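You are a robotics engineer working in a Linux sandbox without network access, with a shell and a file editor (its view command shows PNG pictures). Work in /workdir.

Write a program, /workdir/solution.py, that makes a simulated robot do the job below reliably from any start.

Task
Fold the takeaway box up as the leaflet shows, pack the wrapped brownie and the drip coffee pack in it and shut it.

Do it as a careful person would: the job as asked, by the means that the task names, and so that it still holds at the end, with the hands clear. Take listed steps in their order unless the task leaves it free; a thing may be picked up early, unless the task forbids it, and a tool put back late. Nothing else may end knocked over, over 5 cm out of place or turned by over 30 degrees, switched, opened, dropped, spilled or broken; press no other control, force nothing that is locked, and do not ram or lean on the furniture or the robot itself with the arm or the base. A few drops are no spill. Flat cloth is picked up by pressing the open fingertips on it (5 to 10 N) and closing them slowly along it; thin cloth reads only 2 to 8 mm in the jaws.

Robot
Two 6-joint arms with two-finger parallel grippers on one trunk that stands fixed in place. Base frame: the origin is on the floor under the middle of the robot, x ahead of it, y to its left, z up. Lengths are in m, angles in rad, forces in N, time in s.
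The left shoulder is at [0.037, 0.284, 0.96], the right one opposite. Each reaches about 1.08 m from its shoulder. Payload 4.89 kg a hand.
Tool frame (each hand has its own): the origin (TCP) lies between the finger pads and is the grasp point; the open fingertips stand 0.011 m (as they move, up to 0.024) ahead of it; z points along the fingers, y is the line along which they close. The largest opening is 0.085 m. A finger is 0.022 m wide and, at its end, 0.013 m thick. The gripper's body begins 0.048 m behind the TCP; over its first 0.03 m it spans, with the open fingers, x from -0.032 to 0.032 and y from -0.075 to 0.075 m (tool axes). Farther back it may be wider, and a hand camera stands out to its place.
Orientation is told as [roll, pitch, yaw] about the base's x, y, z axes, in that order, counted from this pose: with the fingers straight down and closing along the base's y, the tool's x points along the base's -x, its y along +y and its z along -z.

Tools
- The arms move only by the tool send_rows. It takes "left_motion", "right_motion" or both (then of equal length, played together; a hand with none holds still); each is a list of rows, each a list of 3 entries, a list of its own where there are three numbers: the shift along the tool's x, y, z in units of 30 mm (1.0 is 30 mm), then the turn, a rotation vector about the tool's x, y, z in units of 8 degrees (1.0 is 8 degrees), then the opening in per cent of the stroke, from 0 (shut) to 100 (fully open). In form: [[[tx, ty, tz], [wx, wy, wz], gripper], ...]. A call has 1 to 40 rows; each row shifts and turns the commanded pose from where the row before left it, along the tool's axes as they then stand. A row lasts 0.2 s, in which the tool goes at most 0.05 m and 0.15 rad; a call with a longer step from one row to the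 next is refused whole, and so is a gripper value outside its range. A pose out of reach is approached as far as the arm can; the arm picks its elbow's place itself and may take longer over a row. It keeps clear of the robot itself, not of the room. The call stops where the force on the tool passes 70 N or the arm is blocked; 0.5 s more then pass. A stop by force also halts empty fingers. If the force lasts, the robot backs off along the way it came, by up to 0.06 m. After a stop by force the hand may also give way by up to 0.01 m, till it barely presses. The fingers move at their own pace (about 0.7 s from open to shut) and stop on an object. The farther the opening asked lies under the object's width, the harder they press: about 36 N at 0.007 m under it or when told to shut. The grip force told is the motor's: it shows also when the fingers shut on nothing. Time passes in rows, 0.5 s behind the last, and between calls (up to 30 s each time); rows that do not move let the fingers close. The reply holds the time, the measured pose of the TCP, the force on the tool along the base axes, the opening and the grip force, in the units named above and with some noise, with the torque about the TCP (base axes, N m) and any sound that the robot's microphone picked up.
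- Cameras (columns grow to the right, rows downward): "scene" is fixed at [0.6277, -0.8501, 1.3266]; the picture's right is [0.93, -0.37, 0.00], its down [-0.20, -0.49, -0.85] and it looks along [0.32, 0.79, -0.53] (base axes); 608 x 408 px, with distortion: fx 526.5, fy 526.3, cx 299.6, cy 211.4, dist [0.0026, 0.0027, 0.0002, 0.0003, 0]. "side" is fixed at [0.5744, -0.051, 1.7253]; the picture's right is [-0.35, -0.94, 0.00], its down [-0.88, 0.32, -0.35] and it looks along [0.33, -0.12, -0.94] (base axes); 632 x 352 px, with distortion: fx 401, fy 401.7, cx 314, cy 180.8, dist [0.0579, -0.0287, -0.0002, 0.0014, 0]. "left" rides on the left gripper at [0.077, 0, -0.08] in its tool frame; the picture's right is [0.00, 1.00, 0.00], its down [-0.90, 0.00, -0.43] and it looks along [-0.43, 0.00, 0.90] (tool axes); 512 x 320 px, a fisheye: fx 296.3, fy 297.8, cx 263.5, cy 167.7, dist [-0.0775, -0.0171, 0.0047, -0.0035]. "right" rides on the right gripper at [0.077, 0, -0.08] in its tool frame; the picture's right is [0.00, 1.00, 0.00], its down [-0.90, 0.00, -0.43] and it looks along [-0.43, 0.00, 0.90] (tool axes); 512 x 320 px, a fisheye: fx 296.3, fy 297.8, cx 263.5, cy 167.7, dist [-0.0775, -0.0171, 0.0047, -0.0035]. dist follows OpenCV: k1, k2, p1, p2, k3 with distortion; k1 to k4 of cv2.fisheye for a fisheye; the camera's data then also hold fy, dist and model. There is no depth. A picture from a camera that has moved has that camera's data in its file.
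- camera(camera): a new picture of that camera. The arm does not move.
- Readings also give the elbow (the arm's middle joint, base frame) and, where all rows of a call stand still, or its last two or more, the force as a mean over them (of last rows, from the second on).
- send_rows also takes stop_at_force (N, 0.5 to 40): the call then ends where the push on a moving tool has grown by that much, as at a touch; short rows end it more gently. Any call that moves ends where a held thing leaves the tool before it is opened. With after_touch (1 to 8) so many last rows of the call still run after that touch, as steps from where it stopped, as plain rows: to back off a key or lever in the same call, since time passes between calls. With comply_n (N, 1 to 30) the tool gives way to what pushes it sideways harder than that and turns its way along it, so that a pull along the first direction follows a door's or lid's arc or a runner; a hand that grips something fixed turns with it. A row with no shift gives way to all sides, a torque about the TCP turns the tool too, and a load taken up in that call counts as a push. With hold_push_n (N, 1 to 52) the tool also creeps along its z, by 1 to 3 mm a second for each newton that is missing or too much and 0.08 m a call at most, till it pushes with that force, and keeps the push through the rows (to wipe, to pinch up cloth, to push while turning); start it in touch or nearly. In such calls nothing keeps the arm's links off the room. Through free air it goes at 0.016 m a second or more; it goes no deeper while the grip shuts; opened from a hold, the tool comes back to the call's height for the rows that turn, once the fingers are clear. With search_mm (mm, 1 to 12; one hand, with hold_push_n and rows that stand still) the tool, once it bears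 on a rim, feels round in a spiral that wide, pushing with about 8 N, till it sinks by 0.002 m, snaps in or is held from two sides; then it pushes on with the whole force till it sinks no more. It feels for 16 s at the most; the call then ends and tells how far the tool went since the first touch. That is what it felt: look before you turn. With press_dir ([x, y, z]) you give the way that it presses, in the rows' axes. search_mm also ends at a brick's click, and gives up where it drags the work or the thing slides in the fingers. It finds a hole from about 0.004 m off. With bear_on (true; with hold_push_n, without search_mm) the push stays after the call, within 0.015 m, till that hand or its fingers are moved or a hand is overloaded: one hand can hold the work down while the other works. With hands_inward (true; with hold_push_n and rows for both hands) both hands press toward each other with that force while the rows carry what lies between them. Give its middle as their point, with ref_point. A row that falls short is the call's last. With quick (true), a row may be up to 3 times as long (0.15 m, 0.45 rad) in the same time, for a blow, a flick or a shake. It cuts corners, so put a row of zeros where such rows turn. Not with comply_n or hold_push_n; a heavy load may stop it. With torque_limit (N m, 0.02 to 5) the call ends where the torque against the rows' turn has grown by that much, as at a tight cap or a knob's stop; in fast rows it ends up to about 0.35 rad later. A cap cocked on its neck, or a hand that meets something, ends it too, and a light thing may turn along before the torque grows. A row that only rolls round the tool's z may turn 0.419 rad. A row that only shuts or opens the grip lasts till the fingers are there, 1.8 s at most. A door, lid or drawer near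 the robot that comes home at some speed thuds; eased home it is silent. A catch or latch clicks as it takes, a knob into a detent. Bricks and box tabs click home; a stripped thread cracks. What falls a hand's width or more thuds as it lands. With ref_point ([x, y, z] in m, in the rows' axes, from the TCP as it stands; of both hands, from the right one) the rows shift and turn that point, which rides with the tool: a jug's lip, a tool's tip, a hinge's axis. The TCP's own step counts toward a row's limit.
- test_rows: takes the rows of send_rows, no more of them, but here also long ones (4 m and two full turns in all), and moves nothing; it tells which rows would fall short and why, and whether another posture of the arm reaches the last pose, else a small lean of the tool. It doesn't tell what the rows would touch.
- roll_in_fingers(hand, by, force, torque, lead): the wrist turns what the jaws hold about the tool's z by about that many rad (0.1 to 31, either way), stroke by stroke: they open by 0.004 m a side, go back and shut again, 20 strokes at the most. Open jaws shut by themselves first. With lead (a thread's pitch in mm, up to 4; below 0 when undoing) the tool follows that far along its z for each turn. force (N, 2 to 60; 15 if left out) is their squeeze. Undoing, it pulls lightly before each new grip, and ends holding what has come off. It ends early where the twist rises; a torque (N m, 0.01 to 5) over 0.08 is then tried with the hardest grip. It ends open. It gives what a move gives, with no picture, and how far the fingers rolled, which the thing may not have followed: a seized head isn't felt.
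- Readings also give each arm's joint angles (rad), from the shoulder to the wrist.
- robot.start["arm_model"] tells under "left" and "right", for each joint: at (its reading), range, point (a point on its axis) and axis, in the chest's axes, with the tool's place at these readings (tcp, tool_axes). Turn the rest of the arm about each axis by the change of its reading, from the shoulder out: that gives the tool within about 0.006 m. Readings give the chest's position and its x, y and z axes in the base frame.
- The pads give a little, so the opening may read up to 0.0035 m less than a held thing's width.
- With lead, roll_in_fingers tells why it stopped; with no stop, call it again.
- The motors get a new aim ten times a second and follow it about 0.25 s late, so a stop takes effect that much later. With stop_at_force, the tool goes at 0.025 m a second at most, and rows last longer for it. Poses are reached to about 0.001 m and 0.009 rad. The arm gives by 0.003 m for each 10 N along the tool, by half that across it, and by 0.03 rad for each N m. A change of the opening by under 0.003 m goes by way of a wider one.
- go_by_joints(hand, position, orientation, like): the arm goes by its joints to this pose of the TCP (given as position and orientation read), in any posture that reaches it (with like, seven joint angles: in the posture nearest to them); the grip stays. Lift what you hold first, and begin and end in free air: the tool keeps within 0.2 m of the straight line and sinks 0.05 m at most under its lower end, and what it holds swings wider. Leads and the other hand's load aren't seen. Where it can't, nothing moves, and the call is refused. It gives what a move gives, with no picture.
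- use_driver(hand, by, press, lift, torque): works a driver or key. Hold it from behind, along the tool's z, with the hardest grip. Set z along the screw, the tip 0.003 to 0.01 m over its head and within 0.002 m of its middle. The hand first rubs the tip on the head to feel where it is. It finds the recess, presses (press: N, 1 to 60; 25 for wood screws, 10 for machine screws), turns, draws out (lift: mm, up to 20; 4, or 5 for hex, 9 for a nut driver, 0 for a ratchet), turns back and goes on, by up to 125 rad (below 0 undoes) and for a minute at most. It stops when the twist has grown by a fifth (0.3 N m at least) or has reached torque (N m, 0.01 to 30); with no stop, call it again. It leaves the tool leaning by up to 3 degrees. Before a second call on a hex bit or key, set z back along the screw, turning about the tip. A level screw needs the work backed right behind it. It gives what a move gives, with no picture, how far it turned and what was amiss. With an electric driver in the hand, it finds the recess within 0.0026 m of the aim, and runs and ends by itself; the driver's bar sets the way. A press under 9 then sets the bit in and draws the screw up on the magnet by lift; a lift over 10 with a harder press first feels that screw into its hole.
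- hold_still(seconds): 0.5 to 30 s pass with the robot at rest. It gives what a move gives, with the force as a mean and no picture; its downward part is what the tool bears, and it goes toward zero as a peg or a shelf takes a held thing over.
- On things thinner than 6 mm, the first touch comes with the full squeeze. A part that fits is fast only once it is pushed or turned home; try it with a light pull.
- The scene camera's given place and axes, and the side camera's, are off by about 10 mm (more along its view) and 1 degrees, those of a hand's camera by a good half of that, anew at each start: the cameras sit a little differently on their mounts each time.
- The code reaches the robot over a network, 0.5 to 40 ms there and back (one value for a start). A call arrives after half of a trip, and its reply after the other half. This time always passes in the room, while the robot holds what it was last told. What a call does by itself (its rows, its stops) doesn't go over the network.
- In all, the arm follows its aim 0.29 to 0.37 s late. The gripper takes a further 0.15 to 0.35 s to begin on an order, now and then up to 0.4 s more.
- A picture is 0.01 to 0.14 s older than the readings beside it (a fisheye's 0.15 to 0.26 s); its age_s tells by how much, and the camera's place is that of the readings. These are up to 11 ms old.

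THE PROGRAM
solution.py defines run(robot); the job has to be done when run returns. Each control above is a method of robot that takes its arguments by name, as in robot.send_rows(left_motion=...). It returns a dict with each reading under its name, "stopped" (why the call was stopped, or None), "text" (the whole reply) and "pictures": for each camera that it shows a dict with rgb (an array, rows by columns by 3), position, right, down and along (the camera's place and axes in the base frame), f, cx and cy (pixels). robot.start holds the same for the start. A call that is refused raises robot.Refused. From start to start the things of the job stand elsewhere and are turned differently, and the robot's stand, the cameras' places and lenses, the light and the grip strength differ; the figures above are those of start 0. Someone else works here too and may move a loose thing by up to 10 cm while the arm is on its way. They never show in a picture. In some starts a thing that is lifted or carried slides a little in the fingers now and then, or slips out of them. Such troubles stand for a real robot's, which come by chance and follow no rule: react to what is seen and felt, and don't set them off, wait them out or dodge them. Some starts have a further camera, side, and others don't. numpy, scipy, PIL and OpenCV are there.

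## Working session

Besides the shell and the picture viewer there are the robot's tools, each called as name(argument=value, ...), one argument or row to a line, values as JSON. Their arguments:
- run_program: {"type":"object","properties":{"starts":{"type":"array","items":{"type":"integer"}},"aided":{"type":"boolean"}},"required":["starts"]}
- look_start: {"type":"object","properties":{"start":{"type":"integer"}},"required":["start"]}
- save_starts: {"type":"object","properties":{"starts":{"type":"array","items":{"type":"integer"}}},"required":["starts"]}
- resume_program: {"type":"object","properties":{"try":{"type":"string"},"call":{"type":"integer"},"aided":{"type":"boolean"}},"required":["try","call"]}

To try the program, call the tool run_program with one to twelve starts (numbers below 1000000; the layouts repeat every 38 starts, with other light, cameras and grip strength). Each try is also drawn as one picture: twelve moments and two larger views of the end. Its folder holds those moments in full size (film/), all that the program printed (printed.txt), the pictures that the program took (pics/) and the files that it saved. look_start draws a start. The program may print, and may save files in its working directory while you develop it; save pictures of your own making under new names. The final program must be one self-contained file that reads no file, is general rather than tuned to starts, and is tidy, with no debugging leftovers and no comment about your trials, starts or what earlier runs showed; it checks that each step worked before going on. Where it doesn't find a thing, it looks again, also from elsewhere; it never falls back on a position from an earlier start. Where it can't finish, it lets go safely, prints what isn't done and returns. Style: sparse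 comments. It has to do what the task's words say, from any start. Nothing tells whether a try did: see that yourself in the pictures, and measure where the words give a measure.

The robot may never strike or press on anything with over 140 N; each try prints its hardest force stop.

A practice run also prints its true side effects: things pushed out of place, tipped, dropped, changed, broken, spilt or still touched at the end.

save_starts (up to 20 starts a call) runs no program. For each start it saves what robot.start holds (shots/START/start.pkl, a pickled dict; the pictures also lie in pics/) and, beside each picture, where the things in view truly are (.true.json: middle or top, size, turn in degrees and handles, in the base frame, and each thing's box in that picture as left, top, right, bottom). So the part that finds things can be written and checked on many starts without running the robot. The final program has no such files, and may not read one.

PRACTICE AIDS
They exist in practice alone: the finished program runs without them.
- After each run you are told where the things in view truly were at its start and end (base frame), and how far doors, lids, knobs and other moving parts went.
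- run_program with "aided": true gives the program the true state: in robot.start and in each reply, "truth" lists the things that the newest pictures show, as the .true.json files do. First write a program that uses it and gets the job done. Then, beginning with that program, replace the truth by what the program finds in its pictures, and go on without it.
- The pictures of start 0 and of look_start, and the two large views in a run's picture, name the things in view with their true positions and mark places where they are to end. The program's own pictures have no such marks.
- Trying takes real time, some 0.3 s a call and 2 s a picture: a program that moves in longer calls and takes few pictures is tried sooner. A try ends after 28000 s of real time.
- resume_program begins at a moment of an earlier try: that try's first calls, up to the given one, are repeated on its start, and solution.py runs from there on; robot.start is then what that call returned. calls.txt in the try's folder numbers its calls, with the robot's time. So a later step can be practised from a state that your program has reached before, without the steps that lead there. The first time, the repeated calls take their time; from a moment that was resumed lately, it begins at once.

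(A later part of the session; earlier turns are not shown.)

```bash
cd /workdir; ls; ls dev runs | head -80; cat dev/lib1.py
```

```text
dev
pics
runs
shots
solution.py
start0
tools.py
v
dev:
chk.py
e1.py
e10.py
e11.py
e12.py
e13.py
e14.py
e15.py
e16.py
e17.py
e18.py
e2.py
e3.py
e4.py
e5.py
e6.py
e7.py
e8.py
e9.py
lib0.py
lib1.py
model.py
plan.py

runs:
003_start2
004_start2
005_start2
006_start2
007_start2
008_start2
009_start2
010_start2
011_start2
012_start6
013_start6
014_start2
015_start2
016_start2
017_start2
018_start2
019_start2
020_start2
021_start2
022_start2
023_start2
024_start2
import numpy as np, cv2
from scipy.spatial.transform import Rotation as Rot
np.set_printoptions(precision=1, suppress=True, linewidth=200)
R0 = np.diag([-1.0, 1.0, -1.0])
L, Rt = 'left', 'right'
def rx(d): return Rot.from_euler('x', d, degrees=True).as_matrix()
def ry(d): return Rot.from_euler('y', d, degrees=True).as_matrix()
def rz(d): return Rot.from_euler('z', d, degrees=True).as_matrix()
def A(*v): return np.array(v, float)
def unit(v): v = np.asarray(v, float); return v / np.linalg.norm(v)
def sin(d): return np.sin(np.radians(d))
def cos(d): return np.cos(np.radians(d))
def frame(z, y):
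    z = unit(z); y = np.asarray(y, float); y = unit(y - z * (y @ z))
    return np.column_stack([np.cross(y, z), y, z])
def lean(back=0, left=0, spin=0): return ry(back) @ rx(-left) @ rz(spin) @ R0
def tipz(op): return np.interp(op, [0, 20.6, 42.9, 64, 85], [23.9, 24.0, 22.0, 17.9, 10.9])
def at(p, R, op=0, x=0, y=0, up=0): return (np.asarray(p, float) - R @ A(x, y, tipz(op) - up), R, op)
def lowest(R, op):
    h, t = op / 2, tipz(op)
    P = A(*[(a * x, b * y, z) for a in (1, -1) for b in (1, -1) for x, y, z in ((11, h + 6.35, t), (9, h + 13, t - 4))])
    return (P @ R[2]).min()
def blend(a, b, t):
    return (a[0] + (b[0] - a[0]) * t, a[1] @ Rot.from_rotvec(t * Rot.from_matrix(a[1].T @ b[1]).as_rotvec()).as_matrix(), a[2] + (b[2] - a[2]) * t)
def shift(w, du=0, dv=0, dz=0): return (w[0] + A(du, dv, dz), w[1], w[2])
def other(rep): return [l for l in rep['text'].split('\n') if not l.startswith(('left_', 'right_', 'chest', 'clock', 'left joints', 'right joints'))]
SHORT = {'front wall': 'F', 'back wall': 'B', 'lid': 'lid', 'tuck flap': 'flap'}
for _s, _n in (('left', 'L'), ('right', 'R')):
    SHORT.update({f'{_s} front ear': 'eF' + _n, f'{_s} back ear': 'eB' + _n, f'{_s} outer wall': 'o' + _n, f'{_s} wall top': 't' + _n, f'{_s} inner wall': 'i' + _n, f'{_s} lid wing': 'w' + _n})

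class Bot:
    """Poses are (TCP in mm, rotation, opening in mm) in the box's frame."""
    def __init__(s, robot):
        s.carrying = False; s.r = robot; s.last = robot.start; s.truth = {}; s.note(s.last)
        s.O = A(750, -40, 748); s.Q = np.eye(3)
        s.cmd = {h: s.world(h) for h in (L, Rt)}
        s.op = {h: s.last[h + '_opening'] * 1000 for h in (L, Rt)}
        for h in s.op:
            if s.op[h] < 4 or s.last[h + '_grasp_force'] > 10: s.op[h] = 0
    def note(s, rep):
        if 'left_position' in rep: s.last = rep
        s.fresh = set()
        for t in (rep.get('truth') or []):
            n = t['name'].replace('takeaway box ', ''); n = SHORT.get(n, n); s.truth[n] = t; s.fresh.add(n)
    def locate(s):
        t = s.truth['takeaway box']; s.O = A(t['centre'][0] * 1e3, t['centre'][1] * 1e3, s.O[2]); s.Q = rz(t['yaw'] + 90)
    def world(s, h): return np.array(s.last[h + '_position']) * 1e3, Rot.from_euler('xyz', s.last[h + '_orientation']).as_matrix() @ R0
    def pose(s, h):
        p, R = s.world(h); return s.Q.T @ (p - s.O), s.Q.T @ R, s.op[h]
    def aim(s, h):
        p, R = s.cmd[h]; return s.Q.T @ (p - s.O), s.Q.T @ R, s.op[h]
    def force(s, h): return s.Q.T @ np.array(s.last[h + '_wrist_force'])
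    def move(s, left=None, right=None, step=35, turn=0.13, wait=0, **kw):
        paths = {h: p for h, p in ((L, left), (Rt, right)) if p is not None}
        n = max(len(p) for p in paths.values())
        rows = {h: [] for h in paths}; poses = {h: [] for h in paths}
        cur = dict(s.cmd); index = []
        for i in range(n + wait):
            goal = {}; k = 1
            for h, p in paths.items():
                P, R, op = p[min(i, len(p) - 1)]
                P, R = s.O + s.Q @ P, s.Q @ R
                rv = Rot.from_matrix(cur[h][1].T @ R).as_rotvec()
                goal[h] = (P, R, rv, op)
                k = max(k, int(np.ceil(np.linalg.norm(P - cur[h][0]) / step - 1e-6)), int(np.ceil(np.linalg.norm(rv) / turn - 1e-6)))
            index += [i] * k
            for h, (P, R, rv, op) in goal.items():
                p0, Rc = cur[h]; d = (P - p0) / k
                for j in range(k):
                    rows[h].append([(Rc.T @ d / 30).tolist(), (rv / k / np.radians(8)).tolist(), float(np.clip(op / 0.85, 0, 100))])
                    Rc = Rc @ Rot.from_rotvec(rv / k).as_matrix()
                    poses[h].append((p0 + d * (j + 1), Rc))
                cur[h] = (P, R)
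        m = len(next(iter(rows.values())))
        for a in range(0, m, 40):
            rep = s.r.send_rows(**{h + '_motion': rows[h][a:a + 40] for h in rows}, **kw)
            s.note(rep); b = min(a + 40, m) - 1
            short = [l for l in other(rep) if 'short by' in l]
            if short: print('SHORT', short[0][:200])
            for h in rows:
                s.cmd[h] = poses[h][b]; s.op[h] = rows[h][b][2] * 0.85
                if rep['stopped'] or short or 'hold_push_n' in kw or 'comply_n' in kw: s.cmd[h] = s.world(h)
            for l in other(rep):
                if 'sound' in l.lower() or 'click' in l.lower(): print('   >', l[:150])
            if rep['stopped'] and 'held thing' in rep['stopped'] and not s.carrying:
                import re
                row = a + int(re.search(r'row (\d+)', rep['stopped']).group(1)) - 1
                print('   (false loss)', rep['stopped'][:34])
                return s.move(**{h: p[min(index[row], len(p) - 1):] for h, p in paths.items()}, step=step, turn=turn, wait=wait, **kw)
            if rep['stopped']:
                ('stop_at_force' in kw or print('STOPPED', rep['stopped'])); break
        return rep
    def go(s, h, *path, **kw): return s.move(**{h: list(path)}, **kw)
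    def settle(s, *hands):
        aims = {h: [s.aim(h)] for h in hands}
        s.move(**aims, wait=1)
        for h in hands: s.cmd[h] = s.world(h)
        s.move(**aims)
    def touch(s, h, d, force=3, step=3):
        rep = s.go(h, shift(s.aim(h), *d), step=step, stop_at_force=force)
        return bool(rep['stopped'])
    def press(s, h, want=30):
        s.touch(h, (0, 0, -16))
        z = s.pose(h)[0][2] + lowest(*s.pose(h)[1:])
        for i in range(3):
            miss = want - s.force(h)[2]
            if abs(miss) < 0.2 * want: break
            s.go(h, shift(s.aim(h), dz=-miss / 3.6), step=4, wait=1)
        return z
    def bear(s, h, want=30):
        s.touch(h, (0, 0, -16))
        z = s.pose(h)[0][2] + lowest(*s.pose(h)[1:])
        w = s.aim(h)
        s.go(h, w, wait=7, hold_push_n=want, bear_on=True, press_dir=(w[1].T @ A(0, 0, -1)).tolist())
        return z
    def cam(s, name):
        rep = s.r.camera(camera=name); s.note(rep)
        return rep['pictures'][name]
    def ang(s, *names):
        return ' '.join(f"{n}={t['now']:.1f}" for n, t in s.truth.items() if 'now' in t and n in s.fresh and (n in names or not names and abs(t['now']) >= .5))
    def brief(s, tag, h=Rt, *names):
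        t = s.truth.get('takeaway box', {})
        c = s.Q.T @ (A(*t['centre']) * 1e3 - s.O)
        print(tag, f"e{np.round(s.pose(h)[0]-s.aim(h)[0],1)} F{s.force(h)} H{s.force(L if h == Rt else Rt).round().astype(int)} |", s.ang(*names), '|', c.round().astype(int), '%.0f' % (t['yaw'] + 90), t['tilt'])
```

```bash
cd /workdir; cat dev/plan.py; for i in 13 14 15 16 17 18; do echo "#### e$i"; cat dev/e$i.py; done
```

```text
def lid_frame(B, lid):
    o = A(44 + 58 * cos(B), 0, 1.5 + 58 * sin(B)); a = B + lid
    return o, A(cos(a), 0, sin(a)), A(-sin(a), 0, cos(a))
V = A(0, 1, 0)
def back_push(B, lid, press=0, side=20, up=0, v=-94):
    o, r, n = lid_frame(B, lid)
    R = rz(-18) @ lean(0, -side, 0)
    return at(o + (77 + (v + 78) * 0.327 - press) * r + v * V - 1.5 * n, R, 0, x=11, y=0 if up else -6.35, up=up)
def back_pinch(B, absolute, op, sink=0):
    o, r, n = lid_frame(B, absolute - B)
    R = frame(-r + V, n)
    return (o + 62 * r - 50 * V - 24 * R[:, 2] - A(0, 0, sink), R, op)
HOLD_BACK = at((-24, -20, 12), lean(-30, 0, 0), 85, x=11)
U = A(1, 0, 0); Z = A(0, 0, 1)
TIPS = A(*[(a * x, b * y, z) for a in (1, -1) for b in (1, -1) for x, y, z in ((11, 6.35, 0), (9, 13, -4))])
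def rest_on(p, n, R):
    """Shut fingertip over the point p of a face with outer normal n."""
    return at(p - n * (TIPS @ R.T @ n).min(), R)
def front_edge(a, press=0, tilt=0, up=0, v=-50):
    r, n = A(-cos(a), 0, sin(a)), A(-sin(a), 0, -cos(a))
    return at(A(-44, v, 1.5) + (58.3 - press) * r + 1.5 * n, lean(-tilt), x=-11, up=up)
def front_face(a, v=-50):
    r, n = A(-cos(a), 0, sin(a)), A(-sin(a), 0, -cos(a))
    R = lean(-np.interp(a, (40, 60, 100, 150), (45, 45, 35, 20)), -np.interp(a, (60, 120), (0, 18)))
    return rest_on(A(-44, v, 1.5) + np.interp(a, (40, 90, 150), (50, 42, 44)) * r + 1.5 * n, n, R)
HOLD_FRONT = at((36, 44, 12), lean(4), 85, x=-11)
def ear_push(k, s, W, E, gap=0):
    """k: +1 back wall, -1 front wall; s: +1 left, -1 right."""
    h, n = A(k * cos(W), 0, sin(W)), A(-k * sin(W), 0, cos(W))
    d, m = cos(E) * s * V + sin(E) * n, sin(E) * s * V - cos(E) * n
    return rest_on(A(44 * k, 85 * s, 1.5) + 18 * h + 30 * d + (1.5 + gap) * m, m, lean(k * (90 - W) * 0.5 * max(0, 1 - E / 75), 44 * s))
def hold_far(s): return at((0, -70 * s, 12), lean(0), 85)
def side_frame(s, o, t, i):
    d = lambda a: A(0, s * cos(a), sin(a))
    return A(0, 88 * s, 1.5) + 58.3 * d(o) + 6.7 * d(o + t), d(o + t + i), d(o + t + i - 90)
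def side_edge(s, a, press=0):
    p, r, n = side_frame(s, 0, 0, a)
    return at(p + (59 - press) * r + 1.5 * n, lean(), y=-6.35 * s)
FINGER = A(*[(a * x, y, z) for a in (1, -1) for x, y, z in ((11, 0, 0), (11, 6.35, 0), (9, 13, -4))]) - A(0, 3, 0)
def side_face(s, o, t, i, r, tilt, op):
    p, d, n = side_frame(s, o, t, i); R = lean(0, s * tilt)
    p = p + r * d + 1.5 * n
    return at(p - n * (FINGER * A(1, -s, 1) @ R.T @ n).min(), R, op, y=-s * (op / 2 + 3))
def side_grip(s, op, outer, z, tilt):
    return at((0, s * outer, z), lean(0, s * tilt), op, y=s * op / 2)
#### e13
def run(robot):
    b = Bot(robot); b.locate()
    hold = shift(HOLD_BACK, dv=20)
    b.move(left=[shift(hold, dz=100), hold]); b.settle(L)
    b.bear(L, 20); w = b.aim(L)
    b.go(L, shift(w, du=-50), step=6, hold_push_n=20, press_dir=(w[1].T @ A(0, 0, -1)).tolist()); b.brief('drag', L)
    b.locate(); w = b.aim(L)
    b.go(L, w, wait=7, hold_push_n=40, bear_on=True, press_dir=(w[1].T @ A(0, 0, -1)).tolist()); print(b.pose(L)[0] - hold[0])
    sc = shift(back_push(0, 0, -9), dz=12)
    b.go(Rt, shift(sc, dz=100), sc); b.settle(Rt)
    b.touch(Rt, (0, 0, -16)); z = b.aim(Rt)[0][2]; print('z', z - back_push(0, 0)[0][2])
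    w = back_push(0, 0, 4); dz = z - w[0][2]
    b.go(Rt, shift(w, dz=dz), step=3); b.brief('press')
    for seg in ((2, 4, 7, 10, 15), (20, 25, 30), (35, 40, 45), (50, 55, 60, 65)):
        b.go(Rt, *[shift(back_push(a, a, 4 * max(0, 1 - a / 25)), dz=dz * max(0, 1 - a / 25)) for a in seg], step=8); b.brief(f'{seg[-1]}')
    b.go(Rt, *[back_push(a, a) for a in (55, 45, 35)], shift(back_push(30, 30), 15, -25, 15)); b.brief('off')
    b.cam('scene'); b.brief('off')
#### e14
def run(robot):
    b = Bot(robot); b.locate()
    sc = shift(back_push(0, 0, -9, v=-97), dz=8)
    b.go(Rt, sc); b.settle(Rt)
    b.touch(Rt, (0, 0, -16)); dz = b.aim(Rt)[0][2] - back_push(0, 0)[0][2]; print(dz)
    P = lambda a: shift(back_push(0, a, 6, v=-97), dz=dz)
    b.go(Rt, P(0), step=3); b.brief('press')
    for seg in ((2, 5, 10, 15, 20), (25, 30), (35, 40), (45, 50)):
        b.go(Rt, *[P(a) for a in seg], step=8); b.brief(f'{seg[-1]}')
    Q = lambda B, l, p=0: back_push(B, l, p, 35, 12, -95)
    b.go(Rt, P(40), P(30), shift(P(25), du=14), Q(0, 20, -12)); b.cam('scene'); b.brief('off')
    b.go(Rt, Q(0, 20, 4), step=4); b.brief('bite')
    for seg in (((3, 28), (10, 35), (20, 42)), ((30, 48), (40, 53)), ((50, 58), (65, 65))):
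        b.go(Rt, *[Q(B, l, 3) for B, l in seg], step=8); b.cam('scene'); b.brief(f'{seg[-1]}')
    b.go(Rt, Q(50, 55), Q(35, 40), shift(Q(30, 30), 15, -40, 15)); b.cam('scene'); b.brief('off')
#### e15
def run(robot):
    b = Bot(robot); b.locate()
    w = back_pinch(22, 62, 85); out = shift(w, *(-70 * w[1][:, 2]))
    b.go(Rt, shift(b.aim(Rt), dv=-30, dz=30), out); b.settle(Rt)
    b.go(Rt, w, step=15); b.brief('around')
    b.go(Rt, back_pinch(22, 62, 0), wait=4); b.brief('shut'); print(b.last['right_opening'], b.last['right_grasp_force'])
    for seg in (((40, 70), (60, 80), (90, 88)), ((105, 85), (120, 80)), ((130, 77), (138, 75)), ((143, 73), (148, 72))):
        b.go(Rt, *[back_pinch(B, a, 0, 1) for B, a in seg], step=10); b.cam('scene'); b.brief(f'{seg[-1]}'); print('   ', b.last['right_opening'], b.last['right_torque'])
    b.go(Rt, *[back_pinch(B, a, 0, 1) for B, a in ((135, 70), (120, 66), (100, 60))], step=10); b.brief('back')
    w = back_pinch(100, 60, 60)
    b.go(Rt, w, wait=3); b.go(Rt, shift(w, *(-80 * w[1][:, 2]))); b.cam('scene'); b.brief('off')
#### e16
def run(robot):
    b = Bot(robot); b.locate()
    b.go(L, shift(b.aim(L), dz=25), step=10)
    sc = shift(front_edge(0, -9), dz=8)
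    b.move(left=[shift(HOLD_FRONT, dz=20), HOLD_FRONT], right=[shift(b.aim(Rt), du=-120, dz=30), shift(sc, dz=60, dv=-40), sc]); b.settle(L, Rt)
    b.bear(L, 40); b.locate()
    t = b.touch(Rt, (0, 0, -14)); dz = b.aim(Rt)[0][2] - front_edge(0)[0][2]; print(t, dz)
    P = lambda a: shift(front_edge(a, 5), dz=dz)
    b.go(Rt, P(0), step=3); b.brief('press')
    b.go(Rt, *[P(a) for a in (3, 8, 15, 25, 33, 40)], step=8); b.brief('40')
    b.go(Rt, P(30), shift(P(20), du=-12), front_edge(15, -10, 20, 7)); b.brief('off')
    b.go(Rt, front_edge(15, 3, 20, 7), front_edge(22, 3, 28, 7), front_edge(30, 2, 36, 7), front_edge(38, 2, 45, 7), step=5); b.brief('bite')
    for seg in ((45, 60, 75, 90), (105, 120, 135), (143, 150)):
        b.go(Rt, *[front_face(a) for a in seg], step=10); b.brief(f'{seg[-1]}')
    b.go(Rt, *[front_face(a) for a in (135, 120, 100, 80, 65)], step=15); b.brief('off')
    w = ear_push(-1, -1, 80, 0, 10)
    b.go(L, shift(b.aim(L), dz=20), step=10)
    b.move(left=[shift(hold_far(-1), dz=10), hold_far(-1)], right=[shift(b.aim(Rt), -20, -30, 10), shift(w, du=-10)]); b.settle(L, Rt)
    b.bear(L, 35); b.locate(); b.cam('side')
    for k, n, e in ((-1, 'F', 'eFR'), (1, 'B', 'eBR')):
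        W = b.truth[n]['now']
        w = ear_push(k, -1, W, -8, 9)
        b.go(Rt, shift(w, dv=-50, dz=30), w)
        for seg in ((0, 15, 30, 45, 60), (75, 90, 105, 120), (135, 150), (160,)):
            b.go(Rt, *[ear_push(k, -1, W + 6 * cos(E) - 5 * (E > 100), E) for E in seg], step=10); b.brief(f'{e} {seg[-1]}', Rt, n, e)
        b.go(Rt, *[ear_push(k, -1, W, E) for E in (135, 110, 90, 70)], shift(ear_push(k, -1, W, 70), dv=-55, dz=30)); b.brief('off')
#### e17
def run(robot):
    b = Bot(robot); b.locate()
    def inside(a):
        r, n = A(-cos(a), 0, sin(a)), A(sin(a), 0, cos(a))
        return rest_on(A(-44, -30, 1.5) + 45 * r + 1.5 * n, n, lean(0, -15))
    b.go(Rt, shift(b.aim(Rt), dz=70), shift(front_face(45), -10, 0, 80), front_face(45))
    for top in (66, 75, 90):
        b.go(Rt, *[front_face(a) for a in np.arange(50, top + 1, 8)], front_face(top), step=10); b.brief(f'in {top}', Rt, 'F')
        b.go(Rt, *[front_face(a) for a in np.arange(top, 50, -8)], front_face(48), step=10); b.brief('off', Rt, 'F')
    b.go(Rt, shift(front_face(48), -10, 0, 60), shift(inside(100), dz=50), inside(100))
    for low in (60, 45, 25):
        b.go(Rt, *[inside(a) for a in np.arange(90, low, -8)], inside(low), step=10); b.brief(f'out {low}', Rt, 'F')
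        b.go(Rt, *[inside(a) for a in np.arange(low, 90, 10)], step=10); b.brief('off', Rt, 'F')
    b.go(Rt, shift(inside(90), dz=50), shift(front_face(45), -30, 0, 60), shift(front_edge(25, -15, 45, 10)), front_face(30))
    for top in (60, 90):
        b.go(Rt, *[front_face(a) for a in np.arange(34, top + 1, 8)], front_face(top), step=10); b.brief(f'in {top}', Rt, 'F')
        b.go(Rt, *[front_face(a) for a in np.arange(top, 34, -8)], step=10); b.brief('off', Rt, 'F')
#### e18
def run(robot):
    b = Bot(robot); b.locate(); s = -1; N = ('oR', 'tR', 'iR', 'F', 'B', 'eFR', 'eBR')
    sc = shift(side_edge(s, 0, -9), dz=10)
    b.go(Rt, shift(b.aim(Rt), -20, -20, 10), shift(sc, -60, 0, 40), sc); b.settle(Rt)
    t = b.touch(Rt, (0, 0, -16)); dz = b.aim(Rt)[0][2] - side_edge(s, 0)[0][2]; print(t, dz)
    P = lambda a: shift(side_edge(s, a, 5), dz=dz)
    b.go(Rt, P(0), step=3); b.brief('press', Rt, *N[:3])
    b.go(Rt, *[P(a) for a in (3, 8, 15, 25, 33, 40, 48, 56)], step=8); b.brief('56', Rt, *N[:3])
    w = side_face(s, 0, 0, 26, 52, 35, 0)
    b.go(Rt, P(45), P(35), shift(P(28), dv=14 * s), shift(w, dv=22 * s, dz=-2)); b.cam('right'); b.brief('off', Rt, *N[:3])
    b.go(Rt, shift(w, dz=-2), side_face(s, 5, 3, 32, 50, 38, 0), side_face(s, 20, 10, 35, 44, 42, 0), step=8); b.brief('65', Rt, *N[:3])
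    b.go(Rt, side_face(s, 32, 16, 37, 41, 42, 0), side_face(s, 45, 22, 38, 38, 40, 0), step=10); b.brief('105', Rt, *N[:3])
    b.go(Rt, side_face(s, 50, 25, 39, 38, 40, 48), step=5, wait=2); b.brief('open', Rt, *N[:3])
    for k in ((70, 35, 42, 36, 35), (90, 45, 50, 36, 30), (90, 60, 65, 40, 20)):
        b.go(Rt, side_face(s, *k, 48), step=8); b.brief(str(k[:3]), Rt, *N)
    for op, z, l in ((32, 24, 10), (20, 23, 4), (0, 23, 0)):
        w = side_grip(s, max(op, 9.7), 90.5 if op else 89.5, z, l)
        b.go(Rt, (w[0], w[1], op), step=5, wait=3); b.brief(f'op {op}', Rt, *N); print('   ', b.last['right_opening'], b.last['right_grasp_force'])
    b.go(Rt, shift(b.aim(Rt), dz=-3), step=2, wait=2); b.brief('down', Rt, *N)
    w = b.aim(Rt); b.go(Rt, (w[0], w[1], 40), wait=3); b.brief('open', Rt, *N)
    b.go(Rt, shift(b.aim(Rt), dz=70)); b.cam('right'); b.brief('off', Rt, *N)
```

```bash
cd /workdir; cat dev/model.py; cat dev/chk.py; cat tools.py
```

```text
"""Offline geometry (mm, box frame): panels, gripper boxes, IK, clearance, drawing."""
import pickle, numpy as np, cv2
from scipy.spatial.transform import Rotation as Rot
from scipy.optimize import least_squares
exec(open('/workdir/dev/lib0.py').read().split('class Bot')[0])
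def mir(P,su=1,sv=1): return [(su*a,sv*b) for a,b in P]
PAN={}
def panel(n,par,piv,ax,poly): PAN[n]=(par,A(piv[0],piv[1],1.5),A(*ax),np.array(poly,float))
panel('base',None,(0,0),(1,0,0),[(-44,-88),(44,-88),(44,88),(-44,88)])
panel('F','base',(-44,0),(0,1,0),[(-44,-86.5),(-102.3,-86.5),(-102.3,86.5),(-44,86.5)])
panel('B','base',(44,0),(0,-1,0),[(44,-86.5),(102,-86.5),(102,86.5),(44,86.5)])
panel('lid','B',(102,0),(0,-1,0),[(102,-78),(186.5,-78),(186.5,78),(102,78)])
panel('flap','lid',(186.5,0),(0,-1,0),[(186.5,-73),(222,-73),(233,-66),(238,-53),(238,53),(233,66),(222,73),(186.5,73)])
for s,n in ((1,'L'),(-1,'R')):
    ear=[(46.5,85),(100.5,85),(100,101),(84,125.5),(46.5,125.5)]
    panel('eF'+n,'F',(0,85*s),(s,0,0),mir(ear,-1,s)); panel('eB'+n,'B',(0,85*s),(s,0,0),mir(ear,1,s))
    panel('o'+n,'base',(0,88*s),(s,0,0),mir([(-45.5,88),(45.5,88),(45.5,146.3),(-45.5,146.3)],1,s))
    panel('t'+n,'o'+n,(0,146.3*s),(s,0,0),mir([(-42,146.3),(42,146.3),(42,153),(-42,153)],1,s))
    panel('i'+n,'t'+n,(0,153*s),(s,0,0),mir([(-41.5,153),(41.5,153),(38.5,209.5),(-38.5,209.5)],1,s))
    panel('w'+n,'lid',(0,77*s),(s,0,0),mir([(104,77),(179,77),(163,127),(150,125),(128,113),(111,95)],1,s))
def poses(ang):
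    T={}
    for n,(par,piv,ax,poly) in PAN.items():
        R=Rot.from_rotvec(ax*np.radians(ang.get(n,0))).as_matrix(); t=piv-R@piv
        if par: Rp,tp=T[par]; R,t=Rp@R,Rp@t+tp
        T[n]=(R,t)
    return T
_S={}
def samples(n,st=3):
    if n not in _S:
        p=PAN[n][3]; o=[]
        for a,b in zip(p,np.roll(p,-1,0)):
            k=int(np.linalg.norm(b-a)/2)+1; o+=list(a+(b-a)*np.arange(k)[:,None]/k)
        lo,hi=p.min(0),p.max(0)
        o+=[(x,y) for x in np.arange(lo[0],hi[0],st) for y in np.arange(lo[1],hi[1],st) if cv2.pointPolygonTest(p.astype(np.float32),(float(x),float(y)),False)>0]
        o=np.array(o); _S[n]=np.c_[o,np.full(len(o),1.5)]
    return _S[n]
def tipz(op): return np.interp(op,[0,20.6,42.9,64,85],[23.9,24.0,22.0,17.9,10.9])
def hand_boxes(op):
    h=op/2; t=tipz(op); B={}
    for s,n in ((1,'+'),(-1,'-')):
        def bx(k,x,y0,y1,z0,z1): B[k+n]=(A(-x,min(s*y0,s*y1),z0),A(x,max(s*y0,s*y1),z1))
        bx('pad',11,h,h+6.35,t-37.5,t); bx('back',9,h+6.35,h+13,t-37.5,t-4)
        bx('fol',13.5,h+6,h+34,t-62,t-30); bx('kn',19,10,h+20,-80,t-40); bx('cpl',9,30,63+op/7,-90,-42)
    B['palm']=(A(-32,-42,-100),A(32,42,-48)); B['body']=(A(-40,-40,-200),A(40,40,-100)); B['wrist']=(A(-50,-50,-290),A(50,50,-190))
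    B['cam']=(A(30,-22,-125),A(96,22,-78)); B['side']=(A(-58,-25,-125),A(-30,25,-80))
    return B
def boxdist(P,lo,hi):
    d=np.maximum(lo-P,P-hi); return np.linalg.norm(np.maximum(d,0),axis=1)+np.minimum(d.max(1),0)
def hand_pts(op,st=8):
    o=[]
    for lo,hi in hand_boxes(op).values():
        g=np.stack(np.meshgrid(*[np.linspace(a,b,int((b-a)/st)+2) for a,b in zip(lo,hi)],indexing='ij'),-1).reshape(-1,3)
        o.append(g[((g==lo)|(g==hi)).any(1)])
    return np.vstack(o)
def clear(tcp,R,op,ang,lim=4,skip=()):
    out={}; T=poses(ang); B=hand_boxes(op)
    for n,(Rp,tp) in T.items():
        if n in skip: continue
        P=(samples(n)@Rp.T+tp-tcp)@R
        for k,(lo,hi) in B.items():
            d=boxdist(P,lo,hi).min()-1.5
            if d<lim: out[n+':'+k]=round(float(d),1)
    for k,(lo,hi) in B.items():
        z=tcp[2]+np.minimum(R[2]*lo,R[2]*hi).sum()
        if z<lim and k[:3]!='pad': out['board:'+k]=round(float(z),1)
    return out
def hands(a,b):
    P=(hand_pts(a[2])@a[1].T+a[0]-b[0])@b[1]
    return min((round(float(boxdist(P,lo,hi).min()),1),k) for k,(lo,hi) in hand_boxes(b[2]).items())
ARM=pickle.load(open('/workdir/shots/2/start.pkl','rb'))['arm_model']
J=[0,1,3,4,5,6]
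def fk(h,q):
    m=ARM[h]; R=np.eye(3); t=np.zeros(3); pts=[]
    for j,a in zip(J,q):
        p=A(*m['point'][j]); pts.append(R@p+t+A(0,0,.96))
        Rj=Rot.from_rotvec(unit(m['axis'][j])*(a-m['at'][j])).as_matrix()
        t=R@(p-Rj@p)+t; R=R@Rj
    return R@A(*m['tcp'])+t+A(0,0,.96),R@np.array(m['tool_axes']).T,np.array(pts)
def ik(h,p,R,q0=None):
    m=ARM[h]; rg=np.array(m['range'])[J]
    q0=np.array(m['at'])[J] if q0 is None else q0
    def f(q):
        a,b,_=fk(h,q); return np.r_[a-p,0.2*Rot.from_matrix(b@R.T).as_rotvec()]
    r=least_squares(f,q0,bounds=(rg[:,0],rg[:,1]),max_nfev=60)
    return r.x,np.linalg.norm(r.fun)*1000
def draw(items,ang,views=((0,0),(90,0),(0,90)),k=1.1,size=(520,420),label=''):
    """items: [(tcp,R,op)], views: (azimuth, elevation); azimuth 0 looks along +u"""
    out=[]
    for az,el in views:
        V=rz(az)@ry(el); fw,lf,upv=V.T
        pr=lambda P:np.c_[size[0]/2-k*(P@lf),size[1]*(0.88 if el<60 else 0.5)-k*(P@upv)]
        im=np.full((size[1],size[0],3),255,np.uint8); F=[]
        for n,(Rp,tp) in poses(ang).items():
            p=PAN[n][3]; P=np.c_[p,np.full(len(p),1.5)]@Rp.T+tp; F.append((P,(150,90,0)))
        for (tcp,R,op),c in zip(items,((200,0,0),(0,0,200),(0,140,0))):
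            for lo,hi in hand_boxes(op).values():
                F.append((np.array([[x,y,z] for x in (lo[0],hi[0]) for y in (lo[1],hi[1]) for z in (lo[2],hi[2])])@R.T+tcp,c))
        for P,c in F:
            hll=cv2.convexHull((pr(P)*16).astype(np.int32)); o=im.copy(); cv2.fillConvexPoly(o,hll,c,cv2.LINE_AA,4); im=cv2.addWeighted(im,.88,o,.12,0); cv2.polylines(im,[hll],True,c,1,cv2.LINE_AA,4)
        cv2.putText(im,label,(4,14),0,.5,(0,0,0),1); out.append(im)
    return np.hstack(out)
import sys; sys.path[:0]=['/workdir','/workdir/dev']
from model import *
exec(open('/workdir/dev/lib1.py').read()); exec(open('/workdir/dev/plan.py').read())
O=A(700,-40,748); q={'left':None,'right':None}; ims=[]; H=None
def chk(w,ang,tag='',show=False,h='right',views=((0,0),(90,0))):
    q[h],e=ik(h,(O+w[0])/1e3,w[1],q[h])
    c={k:v for k,v in clear(*w,ang,3).items() if v<(-1.6 if 'pad' in k or 'back' in k else 3)}
    print(tag,np.degrees(q[h]).round().astype(int),'' if e<.1 else 'FAR %.0f'%e,c,*(('H',clear(*H,ang,2,('base',)),hands(w,H)) if H else ()))
    if show: ims.append(draw([w]+([H] if H else []),ang,views=views,k=1.0,size=(400,330),label=str(tag)))
def save():
    while len(ims)%2: ims.append(ims[0]*0)
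    cv2.imwrite('/workdir/v/a.png',np.vstack([np.hstack(ims[i:i+2]) for i in range(0,len(ims),2)]))
import json, pickle, glob, os
import numpy as np, cv2
from PIL import Image
def truth(s):
    d={}
    for f in glob.glob(f'shots/{s}/pics/*.true.json'):
        for t in json.load(open(f))['things']: d[t['name']]=t
    return d
def up(path,out,k=2,crop=None):
    im=Image.open(path)
    if crop: im=im.crop(crop)
    im.resize((int(im.width*k),int(im.height*k)),Image.LANCZOS).save(out)
def sheet(paths,out,cols=3,k=1.0):
    ims=[Image.open(p).convert('RGB') if isinstance(p,str) else Image.fromarray(p) for p in paths]
    w=max(i.width for i in ims); h=max(i.height for i in ims)
    w=int(w*k);h=int(h*k)
    S=Image.new('RGB',(w*cols,h*((len(ims)+cols-1)//cols)))
    for n,i in enumerate(ims):
        S.paste(i.resize((int(i.width*k),int(i.height*k)),Image.LANCZOS),(n%cols*w,n//cols*h))
    S.save(out)
def loadpic(path):
    c=json.load(open(path.replace('.png','.json')))
    for k in ('position','right','down','along','dist'): c[k]=np.array(c[k],float)
    c['rgb']=np.array(Image.open(path).convert('RGB'))
    return c
def project(c,P):
    P=np.asarray(P,float); d=P-c['position']
    x,y,z=d@c['right'],d@c['down'],d@c['along']
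    k=c['dist']
    if c['model']=='fisheye':
        r=np.hypot(x,y)+1e-12; t=np.arctan2(r,z); t2=t*t
        s=t*(1+t2*(k[0]+t2*(k[1]+t2*(k[2]+t2*k[3]))))/r
        s=np.where(t<1.15,s,1e3)
        a,b=x*s,y*s
    else:
        a,b=x/z,y/z; r2=a*a+b*b; s=1+r2*(k[0]+r2*(k[1]+r2*k[4]))
        a,b=a*s+2*k[2]*a*b+k[3]*(r2+2*a*a), b*s+k[2]*(r2+2*b*b)+2*k[3]*a*b
    return np.stack([c['f']*a+c['cx'],c['fy']*b+c['cy']],-1)
def ortho(c,o,ex,ey,xr,yr,res):
    xs=np.arange(xr[0],xr[1],res); ys=np.arange(yr[0],yr[1],res)
    P=np.asarray(o)+xs[None,:,None]*np.asarray(ex)+ys[:,None,None]*np.asarray(ey)
    uv=project(c,P).astype(np.float32)
    return cv2.remap(c['rgb'],uv[...,0],uv[...,1],cv2.INTER_CUBIC)
def grid(im,xr,yr,res,st=0.01):
    im=im.copy()
    o=im.copy()
    for x in np.arange(np.ceil(xr[0]/st)*st,xr[1],st):
        i=int(round((x-xr[0])/res)); cv2.line(o,(i,0),(i,im.shape[0]),(0,0,255),1)
    for y in np.arange(np.ceil(yr[0]/st)*st,yr[1],st):
        i=int(round((y-yr[0])/res)); cv2.line(o,(0,i),(im.shape[1],i),(0,0,255),1)
    im=cv2.addWeighted(im,0.75,o,0.25,0)
    for x in np.arange(np.ceil(xr[0]/st/2)*st*2,xr[1],2*st):
        cv2.putText(im,'%d'%round(x*1000),(int((x-xr[0])/res)-10,12),0,0.4,(255,255,255),1)
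    for y in np.arange(np.ceil(yr[0]/st/2)*st*2,yr[1],2*st):
        cv2.putText(im,'%d'%round(y*1000),(0,int((y-yr[0])/res)+4),0,0.4,(255,255,255),1)
    return im
```

View /workdir/runs/024_start2/film.png

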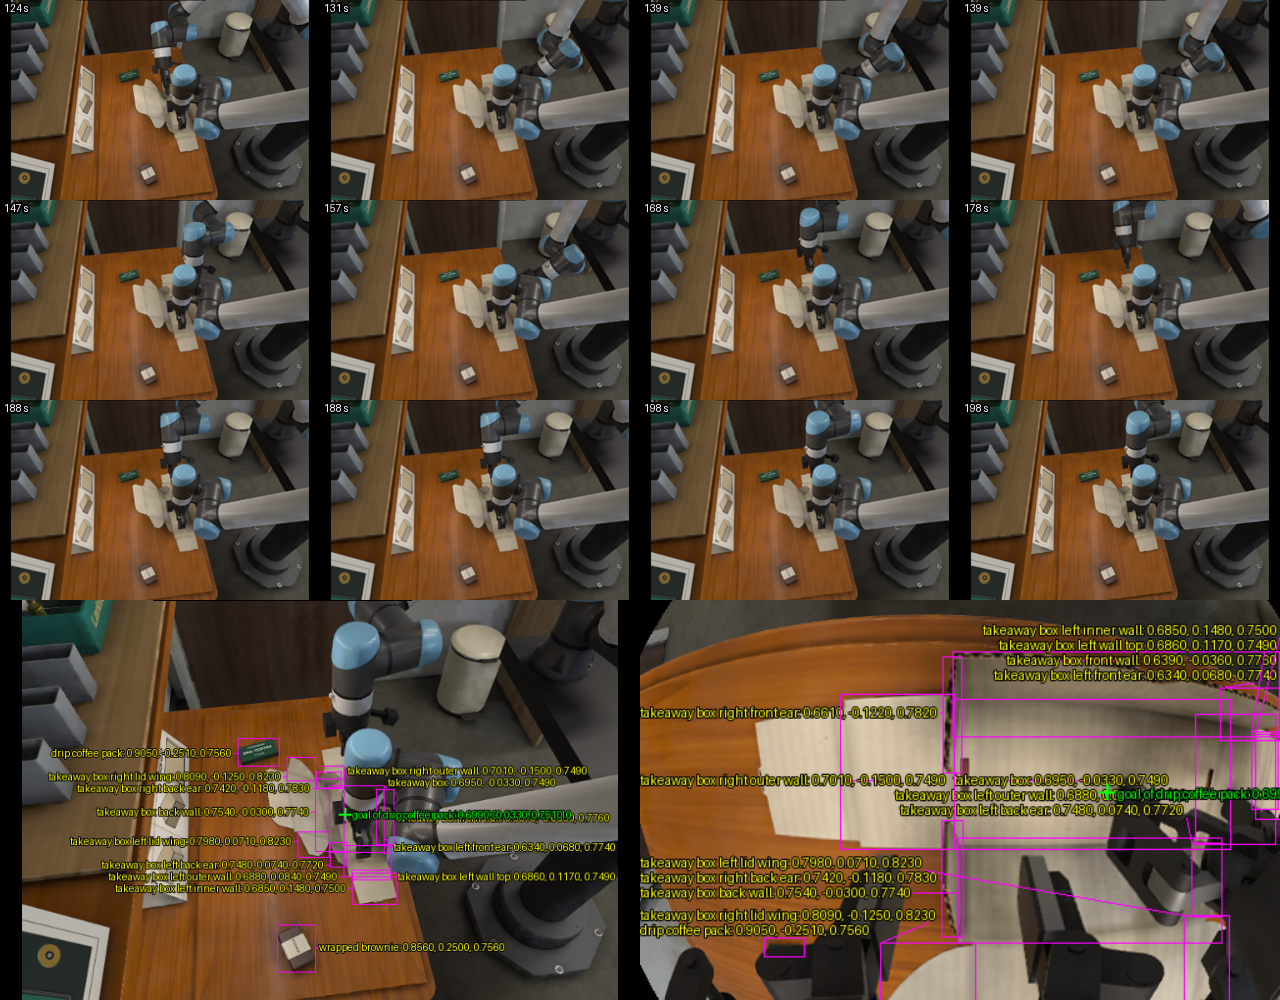

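```bash
cd /workdir; ls v | head -100; ls runs/024_start2/ runs/024_start2/pics; cat runs/024_start2/printed.txt | tail -30; cat shots/2/pics/*scene.true.json | head -c 3500
```

```text
a.png
b.png
runs/024_start2/:
calls.txt
film
film.png
pics
printed.txt
solution.py

runs/024_start2/pics:
143_right.json
143_right.png
158_right.json
158_right.png
True -0.09999999999993392
press e[-1.2 -0.9  2.8] F[ 0.2 -3.2  4.9] H[-2  2 35] | oR=0.0 iR=-0.0 tR=-0.0 | [0 0 1] 3 0
56 e[-0.6  0.7  1.3] F[-0.3  0.7  0.1] H[-1  2 35] | oR=0.0 iR=-0.0 tR=-0.0 | [0 0 1] 3 0
off e[ 0.1 -0.3  0.2] F[ 0.4 -0.5  0. ] H[-1  3 35] | oR=0.0 iR=-0.0 tR=-0.0 | [1 0 1] 3 0
65 e[ 0.7 -0.2  0.3] F[ 0.9 -0.1  0.5] H[ 0  1 35] | oR=0.0 iR=-0.0 tR=-0.0 | [1 0 1] 3 0
105 e[-0.6 -1.1  0.2] F[ 0.4  0.5 -0.3] H[-1  1 35] | oR=0.0 iR=-0.0 tR=-0.0 | [1 0 1] 3 0
open e[-0.2  0.6 -0.5] F[ 0.6  0.4 -0.1] H[ 0  1 36] | oR=0.0 iR=-0.0 tR=-0.0 | [1 0 1] 3 0
(70, 35, 42) e[-0.8 -1.8  1.2] F[-0.9  0.2  0.5] H[ 0  1 36] | F=65.5 B=57.6 eFR=84.4 oR=0.0 iR=-0.0 tR=-0.0 eBR=81.6 | [1 0 1] 3 0
(90, 45, 50) e[-1.6 -1.4  1.8] F[-0.3  0.   1.3] H[-1  2 34] | F=65.5 B=57.6 eFR=84.4 oR=0.0 iR=-0.0 tR=-0.0 eBR=81.6 | [1 0 1] 3 0
(90, 60, 65) e[-2.5 -1.   1.2] F[0.4 0.6 0.2] H[ 0  1 35] | F=65.5 B=57.6 eFR=84.4 oR=0.0 iR=-0.0 tR=-0.0 eBR=81.6 | [1 0 1] 3 0
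op 32 e[-2.3 -0.6  1.3] F[ 0.9 -0.9 -0.1] H[-1  1 34] | F=65.5 B=57.6 eFR=84.4 oR=0.0 iR=-0.0 tR=-0.0 eBR=81.6 | [1 0 1] 3 0
    0.0319 0.1
op 20 e[-1.5 -0.5  1.2] F[ 0.5 -0.1  0.4] H[ 0  1 35] | F=65.5 B=57.6 eFR=84.5 oR=0.0 iR=-0.0 tR=-0.0 eBR=81.6 | [1 0 1] 3 0
    0.0199 0.0
op 0 e[-1.1  0.4  1.5] F[-0.7  0.9 -0.3] H[-1  2 34] | F=65.4 B=57.6 eFR=91.5 oR=0.0 iR=-0.0 tR=-0.0 eBR=81.6 | [1 0 1] 3 0
    0.0028 28.7
down e[-0.8  0.3  4.1] F[ 1.1 -0.2  4.4] H[-1  1 35] | F=66.1 B=57.6 eFR=91.2 oR=0.0 iR=-0.0 tR=-0.0 eBR=81.6 | [1 0 1] 3 0
open e[-0.9 -0.   4.2] F[-0.8 -0.5  1. ] H[-1  1 35] | F=65.5 B=57.6 eFR=84.5 oR=0.0 iR=-0.0 tR=-0.0 eBR=81.6 | [1 0 1] 3 0
off e[2.5 1.9 0.5] F[-0.2  0.1  0.2] H[ 0  2 34] | F=65.5 B=57.6 eFR=84.5 oR=0.0 eBR=81.6 | [1 0 1] 3 0
{"time_s": 0.0, "things": [{"name": "takeaway box", "centre": [0.75, -0.04, 0.749], "size": [0.176, 0.088, 0.003], "yaw": -90.0, "tilt": 0, "foot_top_z": [0.748, 0.751], "box": [291, 187, 341, 257]}, {"name": "wrapped brownie", "centre": [0.855, 0.251, 0.756], "size": [0.075, 0.046, 0.017], "yaw": 109.0, "tilt": 0, "foot_top_z": [0.748, 0.765], "box": [261, 331, 300, 380]}, {"name": "takeaway box inside", "top": [0.754, -0.04, 0.751], "size": [0.132, 0.061], "yaw": -90.0}, {"name": "drip coffee pack", "centre": [0.904, -0.25, 0.756], "size": [0.095, 0.048, 0.016], "yaw": -167.0, "tilt": 0, "foot_top_z": [0.748, 0.764], "box": [220, 141, 262, 169]}, {"name": "takeaway box left inner wall", "centre": [0.75, 0.141, 0.749], "handles": [[0.75, 0.162, 0.749]], "moves": "turns", "axis": [1.0, 0.0, 0.0], "pivot": [0.75, 0.113, 0.749], "now": -0.0, "shut_open": [90.0, 0.0], "box": [305, 279, 348, 310]}, {"name": "takeaway box left wall top", "centre": [0.75, 0.11, 0.749], "moves": "turns", "axis": [1.0, 0.0, 0.0], "pivot":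 [0.75, 0.106, 0.749], "now": -0.0, "shut_open": [90.0, 0.0], "box": [305, 277, 345, 284]}, {"name": "takeaway box left front ear", "centre": [0.679, 0.064, 0.749], "handles": [[0.682, 0.077, 0.749]], "moves": "turns", "axis": [1.0, 0.0, 0.0], "pivot": [0.676, 0.045, 0.749], "now": -0.0, "shut_open": [90.0, 0.0], "box": [342, 248, 367, 268]}, {"name": "takeaway box right inner wall", "centre": [0.75, -0.221, 0.749], "handles": [[0.75, -0.242, 0.749]], "moves": "turns", "axis": [-1.0, 0.0, 0.0], "pivot": [0.75, -0.193, 0.749], "now": -0.0, "shut_open": [90.0, 0.0], "box": [287, 149, 323, 169]}, {"name": "takeaway box left outer wall", "centre": [0.75, 0.078, 0.749], "moves": "turns", "axis": [1.0, 0.0, 0.0], "pivot": [0.75, 0.048, 0.749], "now": 0.0, "shut_open": [90.0, 0.0], "box": [300, 252, 347, 282]}, {"name": "takeaway box right front ear", "centre": [0.679, -0.144, 0.749], "handles": [[0.682, -0.157, 0.749]], "moves": "turns", "axis": [-1.0, 0.0, 0.0], "pivot": [0.676, -0.125, 0.749], "now": -0.0, "shut_open": [90.0, 0.0], "box": [327, 173, 352, 187]}, {"name": "takeaway box right wall top", "centre": [0.75, -0.19, 0.749], "moves": "turns", "axis": [-1.0, 0.0, 0.0], "pivot": [0.75, -0.186, 0.749], "now": -0.0, "shut_open": [90.0, 0.0], "box": [289, 166, 323, 171]}, {"name": "takeaway box right outer wall", "centre": [0.75, -0.158, 0.749], "moves": "turns", "axis": [-1.0, 0.0, 0.0], "pivot": [0.75, -0.128, 0.749], "now": 0.0, "shut_open": [90.0, 0.0], "box": [287, 168, 328, 191]}, {"name": "takeaway box left back ear", "centre": [0.821, 0.064, 0.749], "handles": [[0.818, 0.077, 0.749]], "moves": "turns", "axis": [1.0, 0.0, 0.0], "pivot": [0.824, 0.045, 0.749], "now": 0.0, "shut_open": [90.0, 0.0], "box": [273, 255, 300, 275]}, {"name": "takeaway box right back ear",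 "centre": [0.821, -0.144, 0.749], "handles": [[0.818, -0.157, 0.749]], "moves": "turns", "axis": [-1.0, 0.0, 0.0], "pivot": [0.824, -0.125, 0.749], "now": 0.0, "shut_open": [90.0, 0.0], "box": [267, 178, 289, 194]}, {"name": "takeaway box front wall", "centre": [0.677, -0.04, 0.749], "moves": "turns", "axis": [0.0, 1.0, 0.0], "pivot": [0.706, -0.04, 0.749], "now": 0.0, "shut_open": [90.0, 0.0], "box": [328, 185, 367, 251]}, {"name": "takeaway box left lid wing", "centre": [0.894, 0.058, 0.749], "handles": [[0.902, 0.078, 0.749]], "moves": "turns", "axis": [1.0, 0.0, 0.0], "pivot": [0.893, 0.037, 0.749], "now": 0.0, "shut_open": [90.0, 0.0], "box": [235, 255, 271
```

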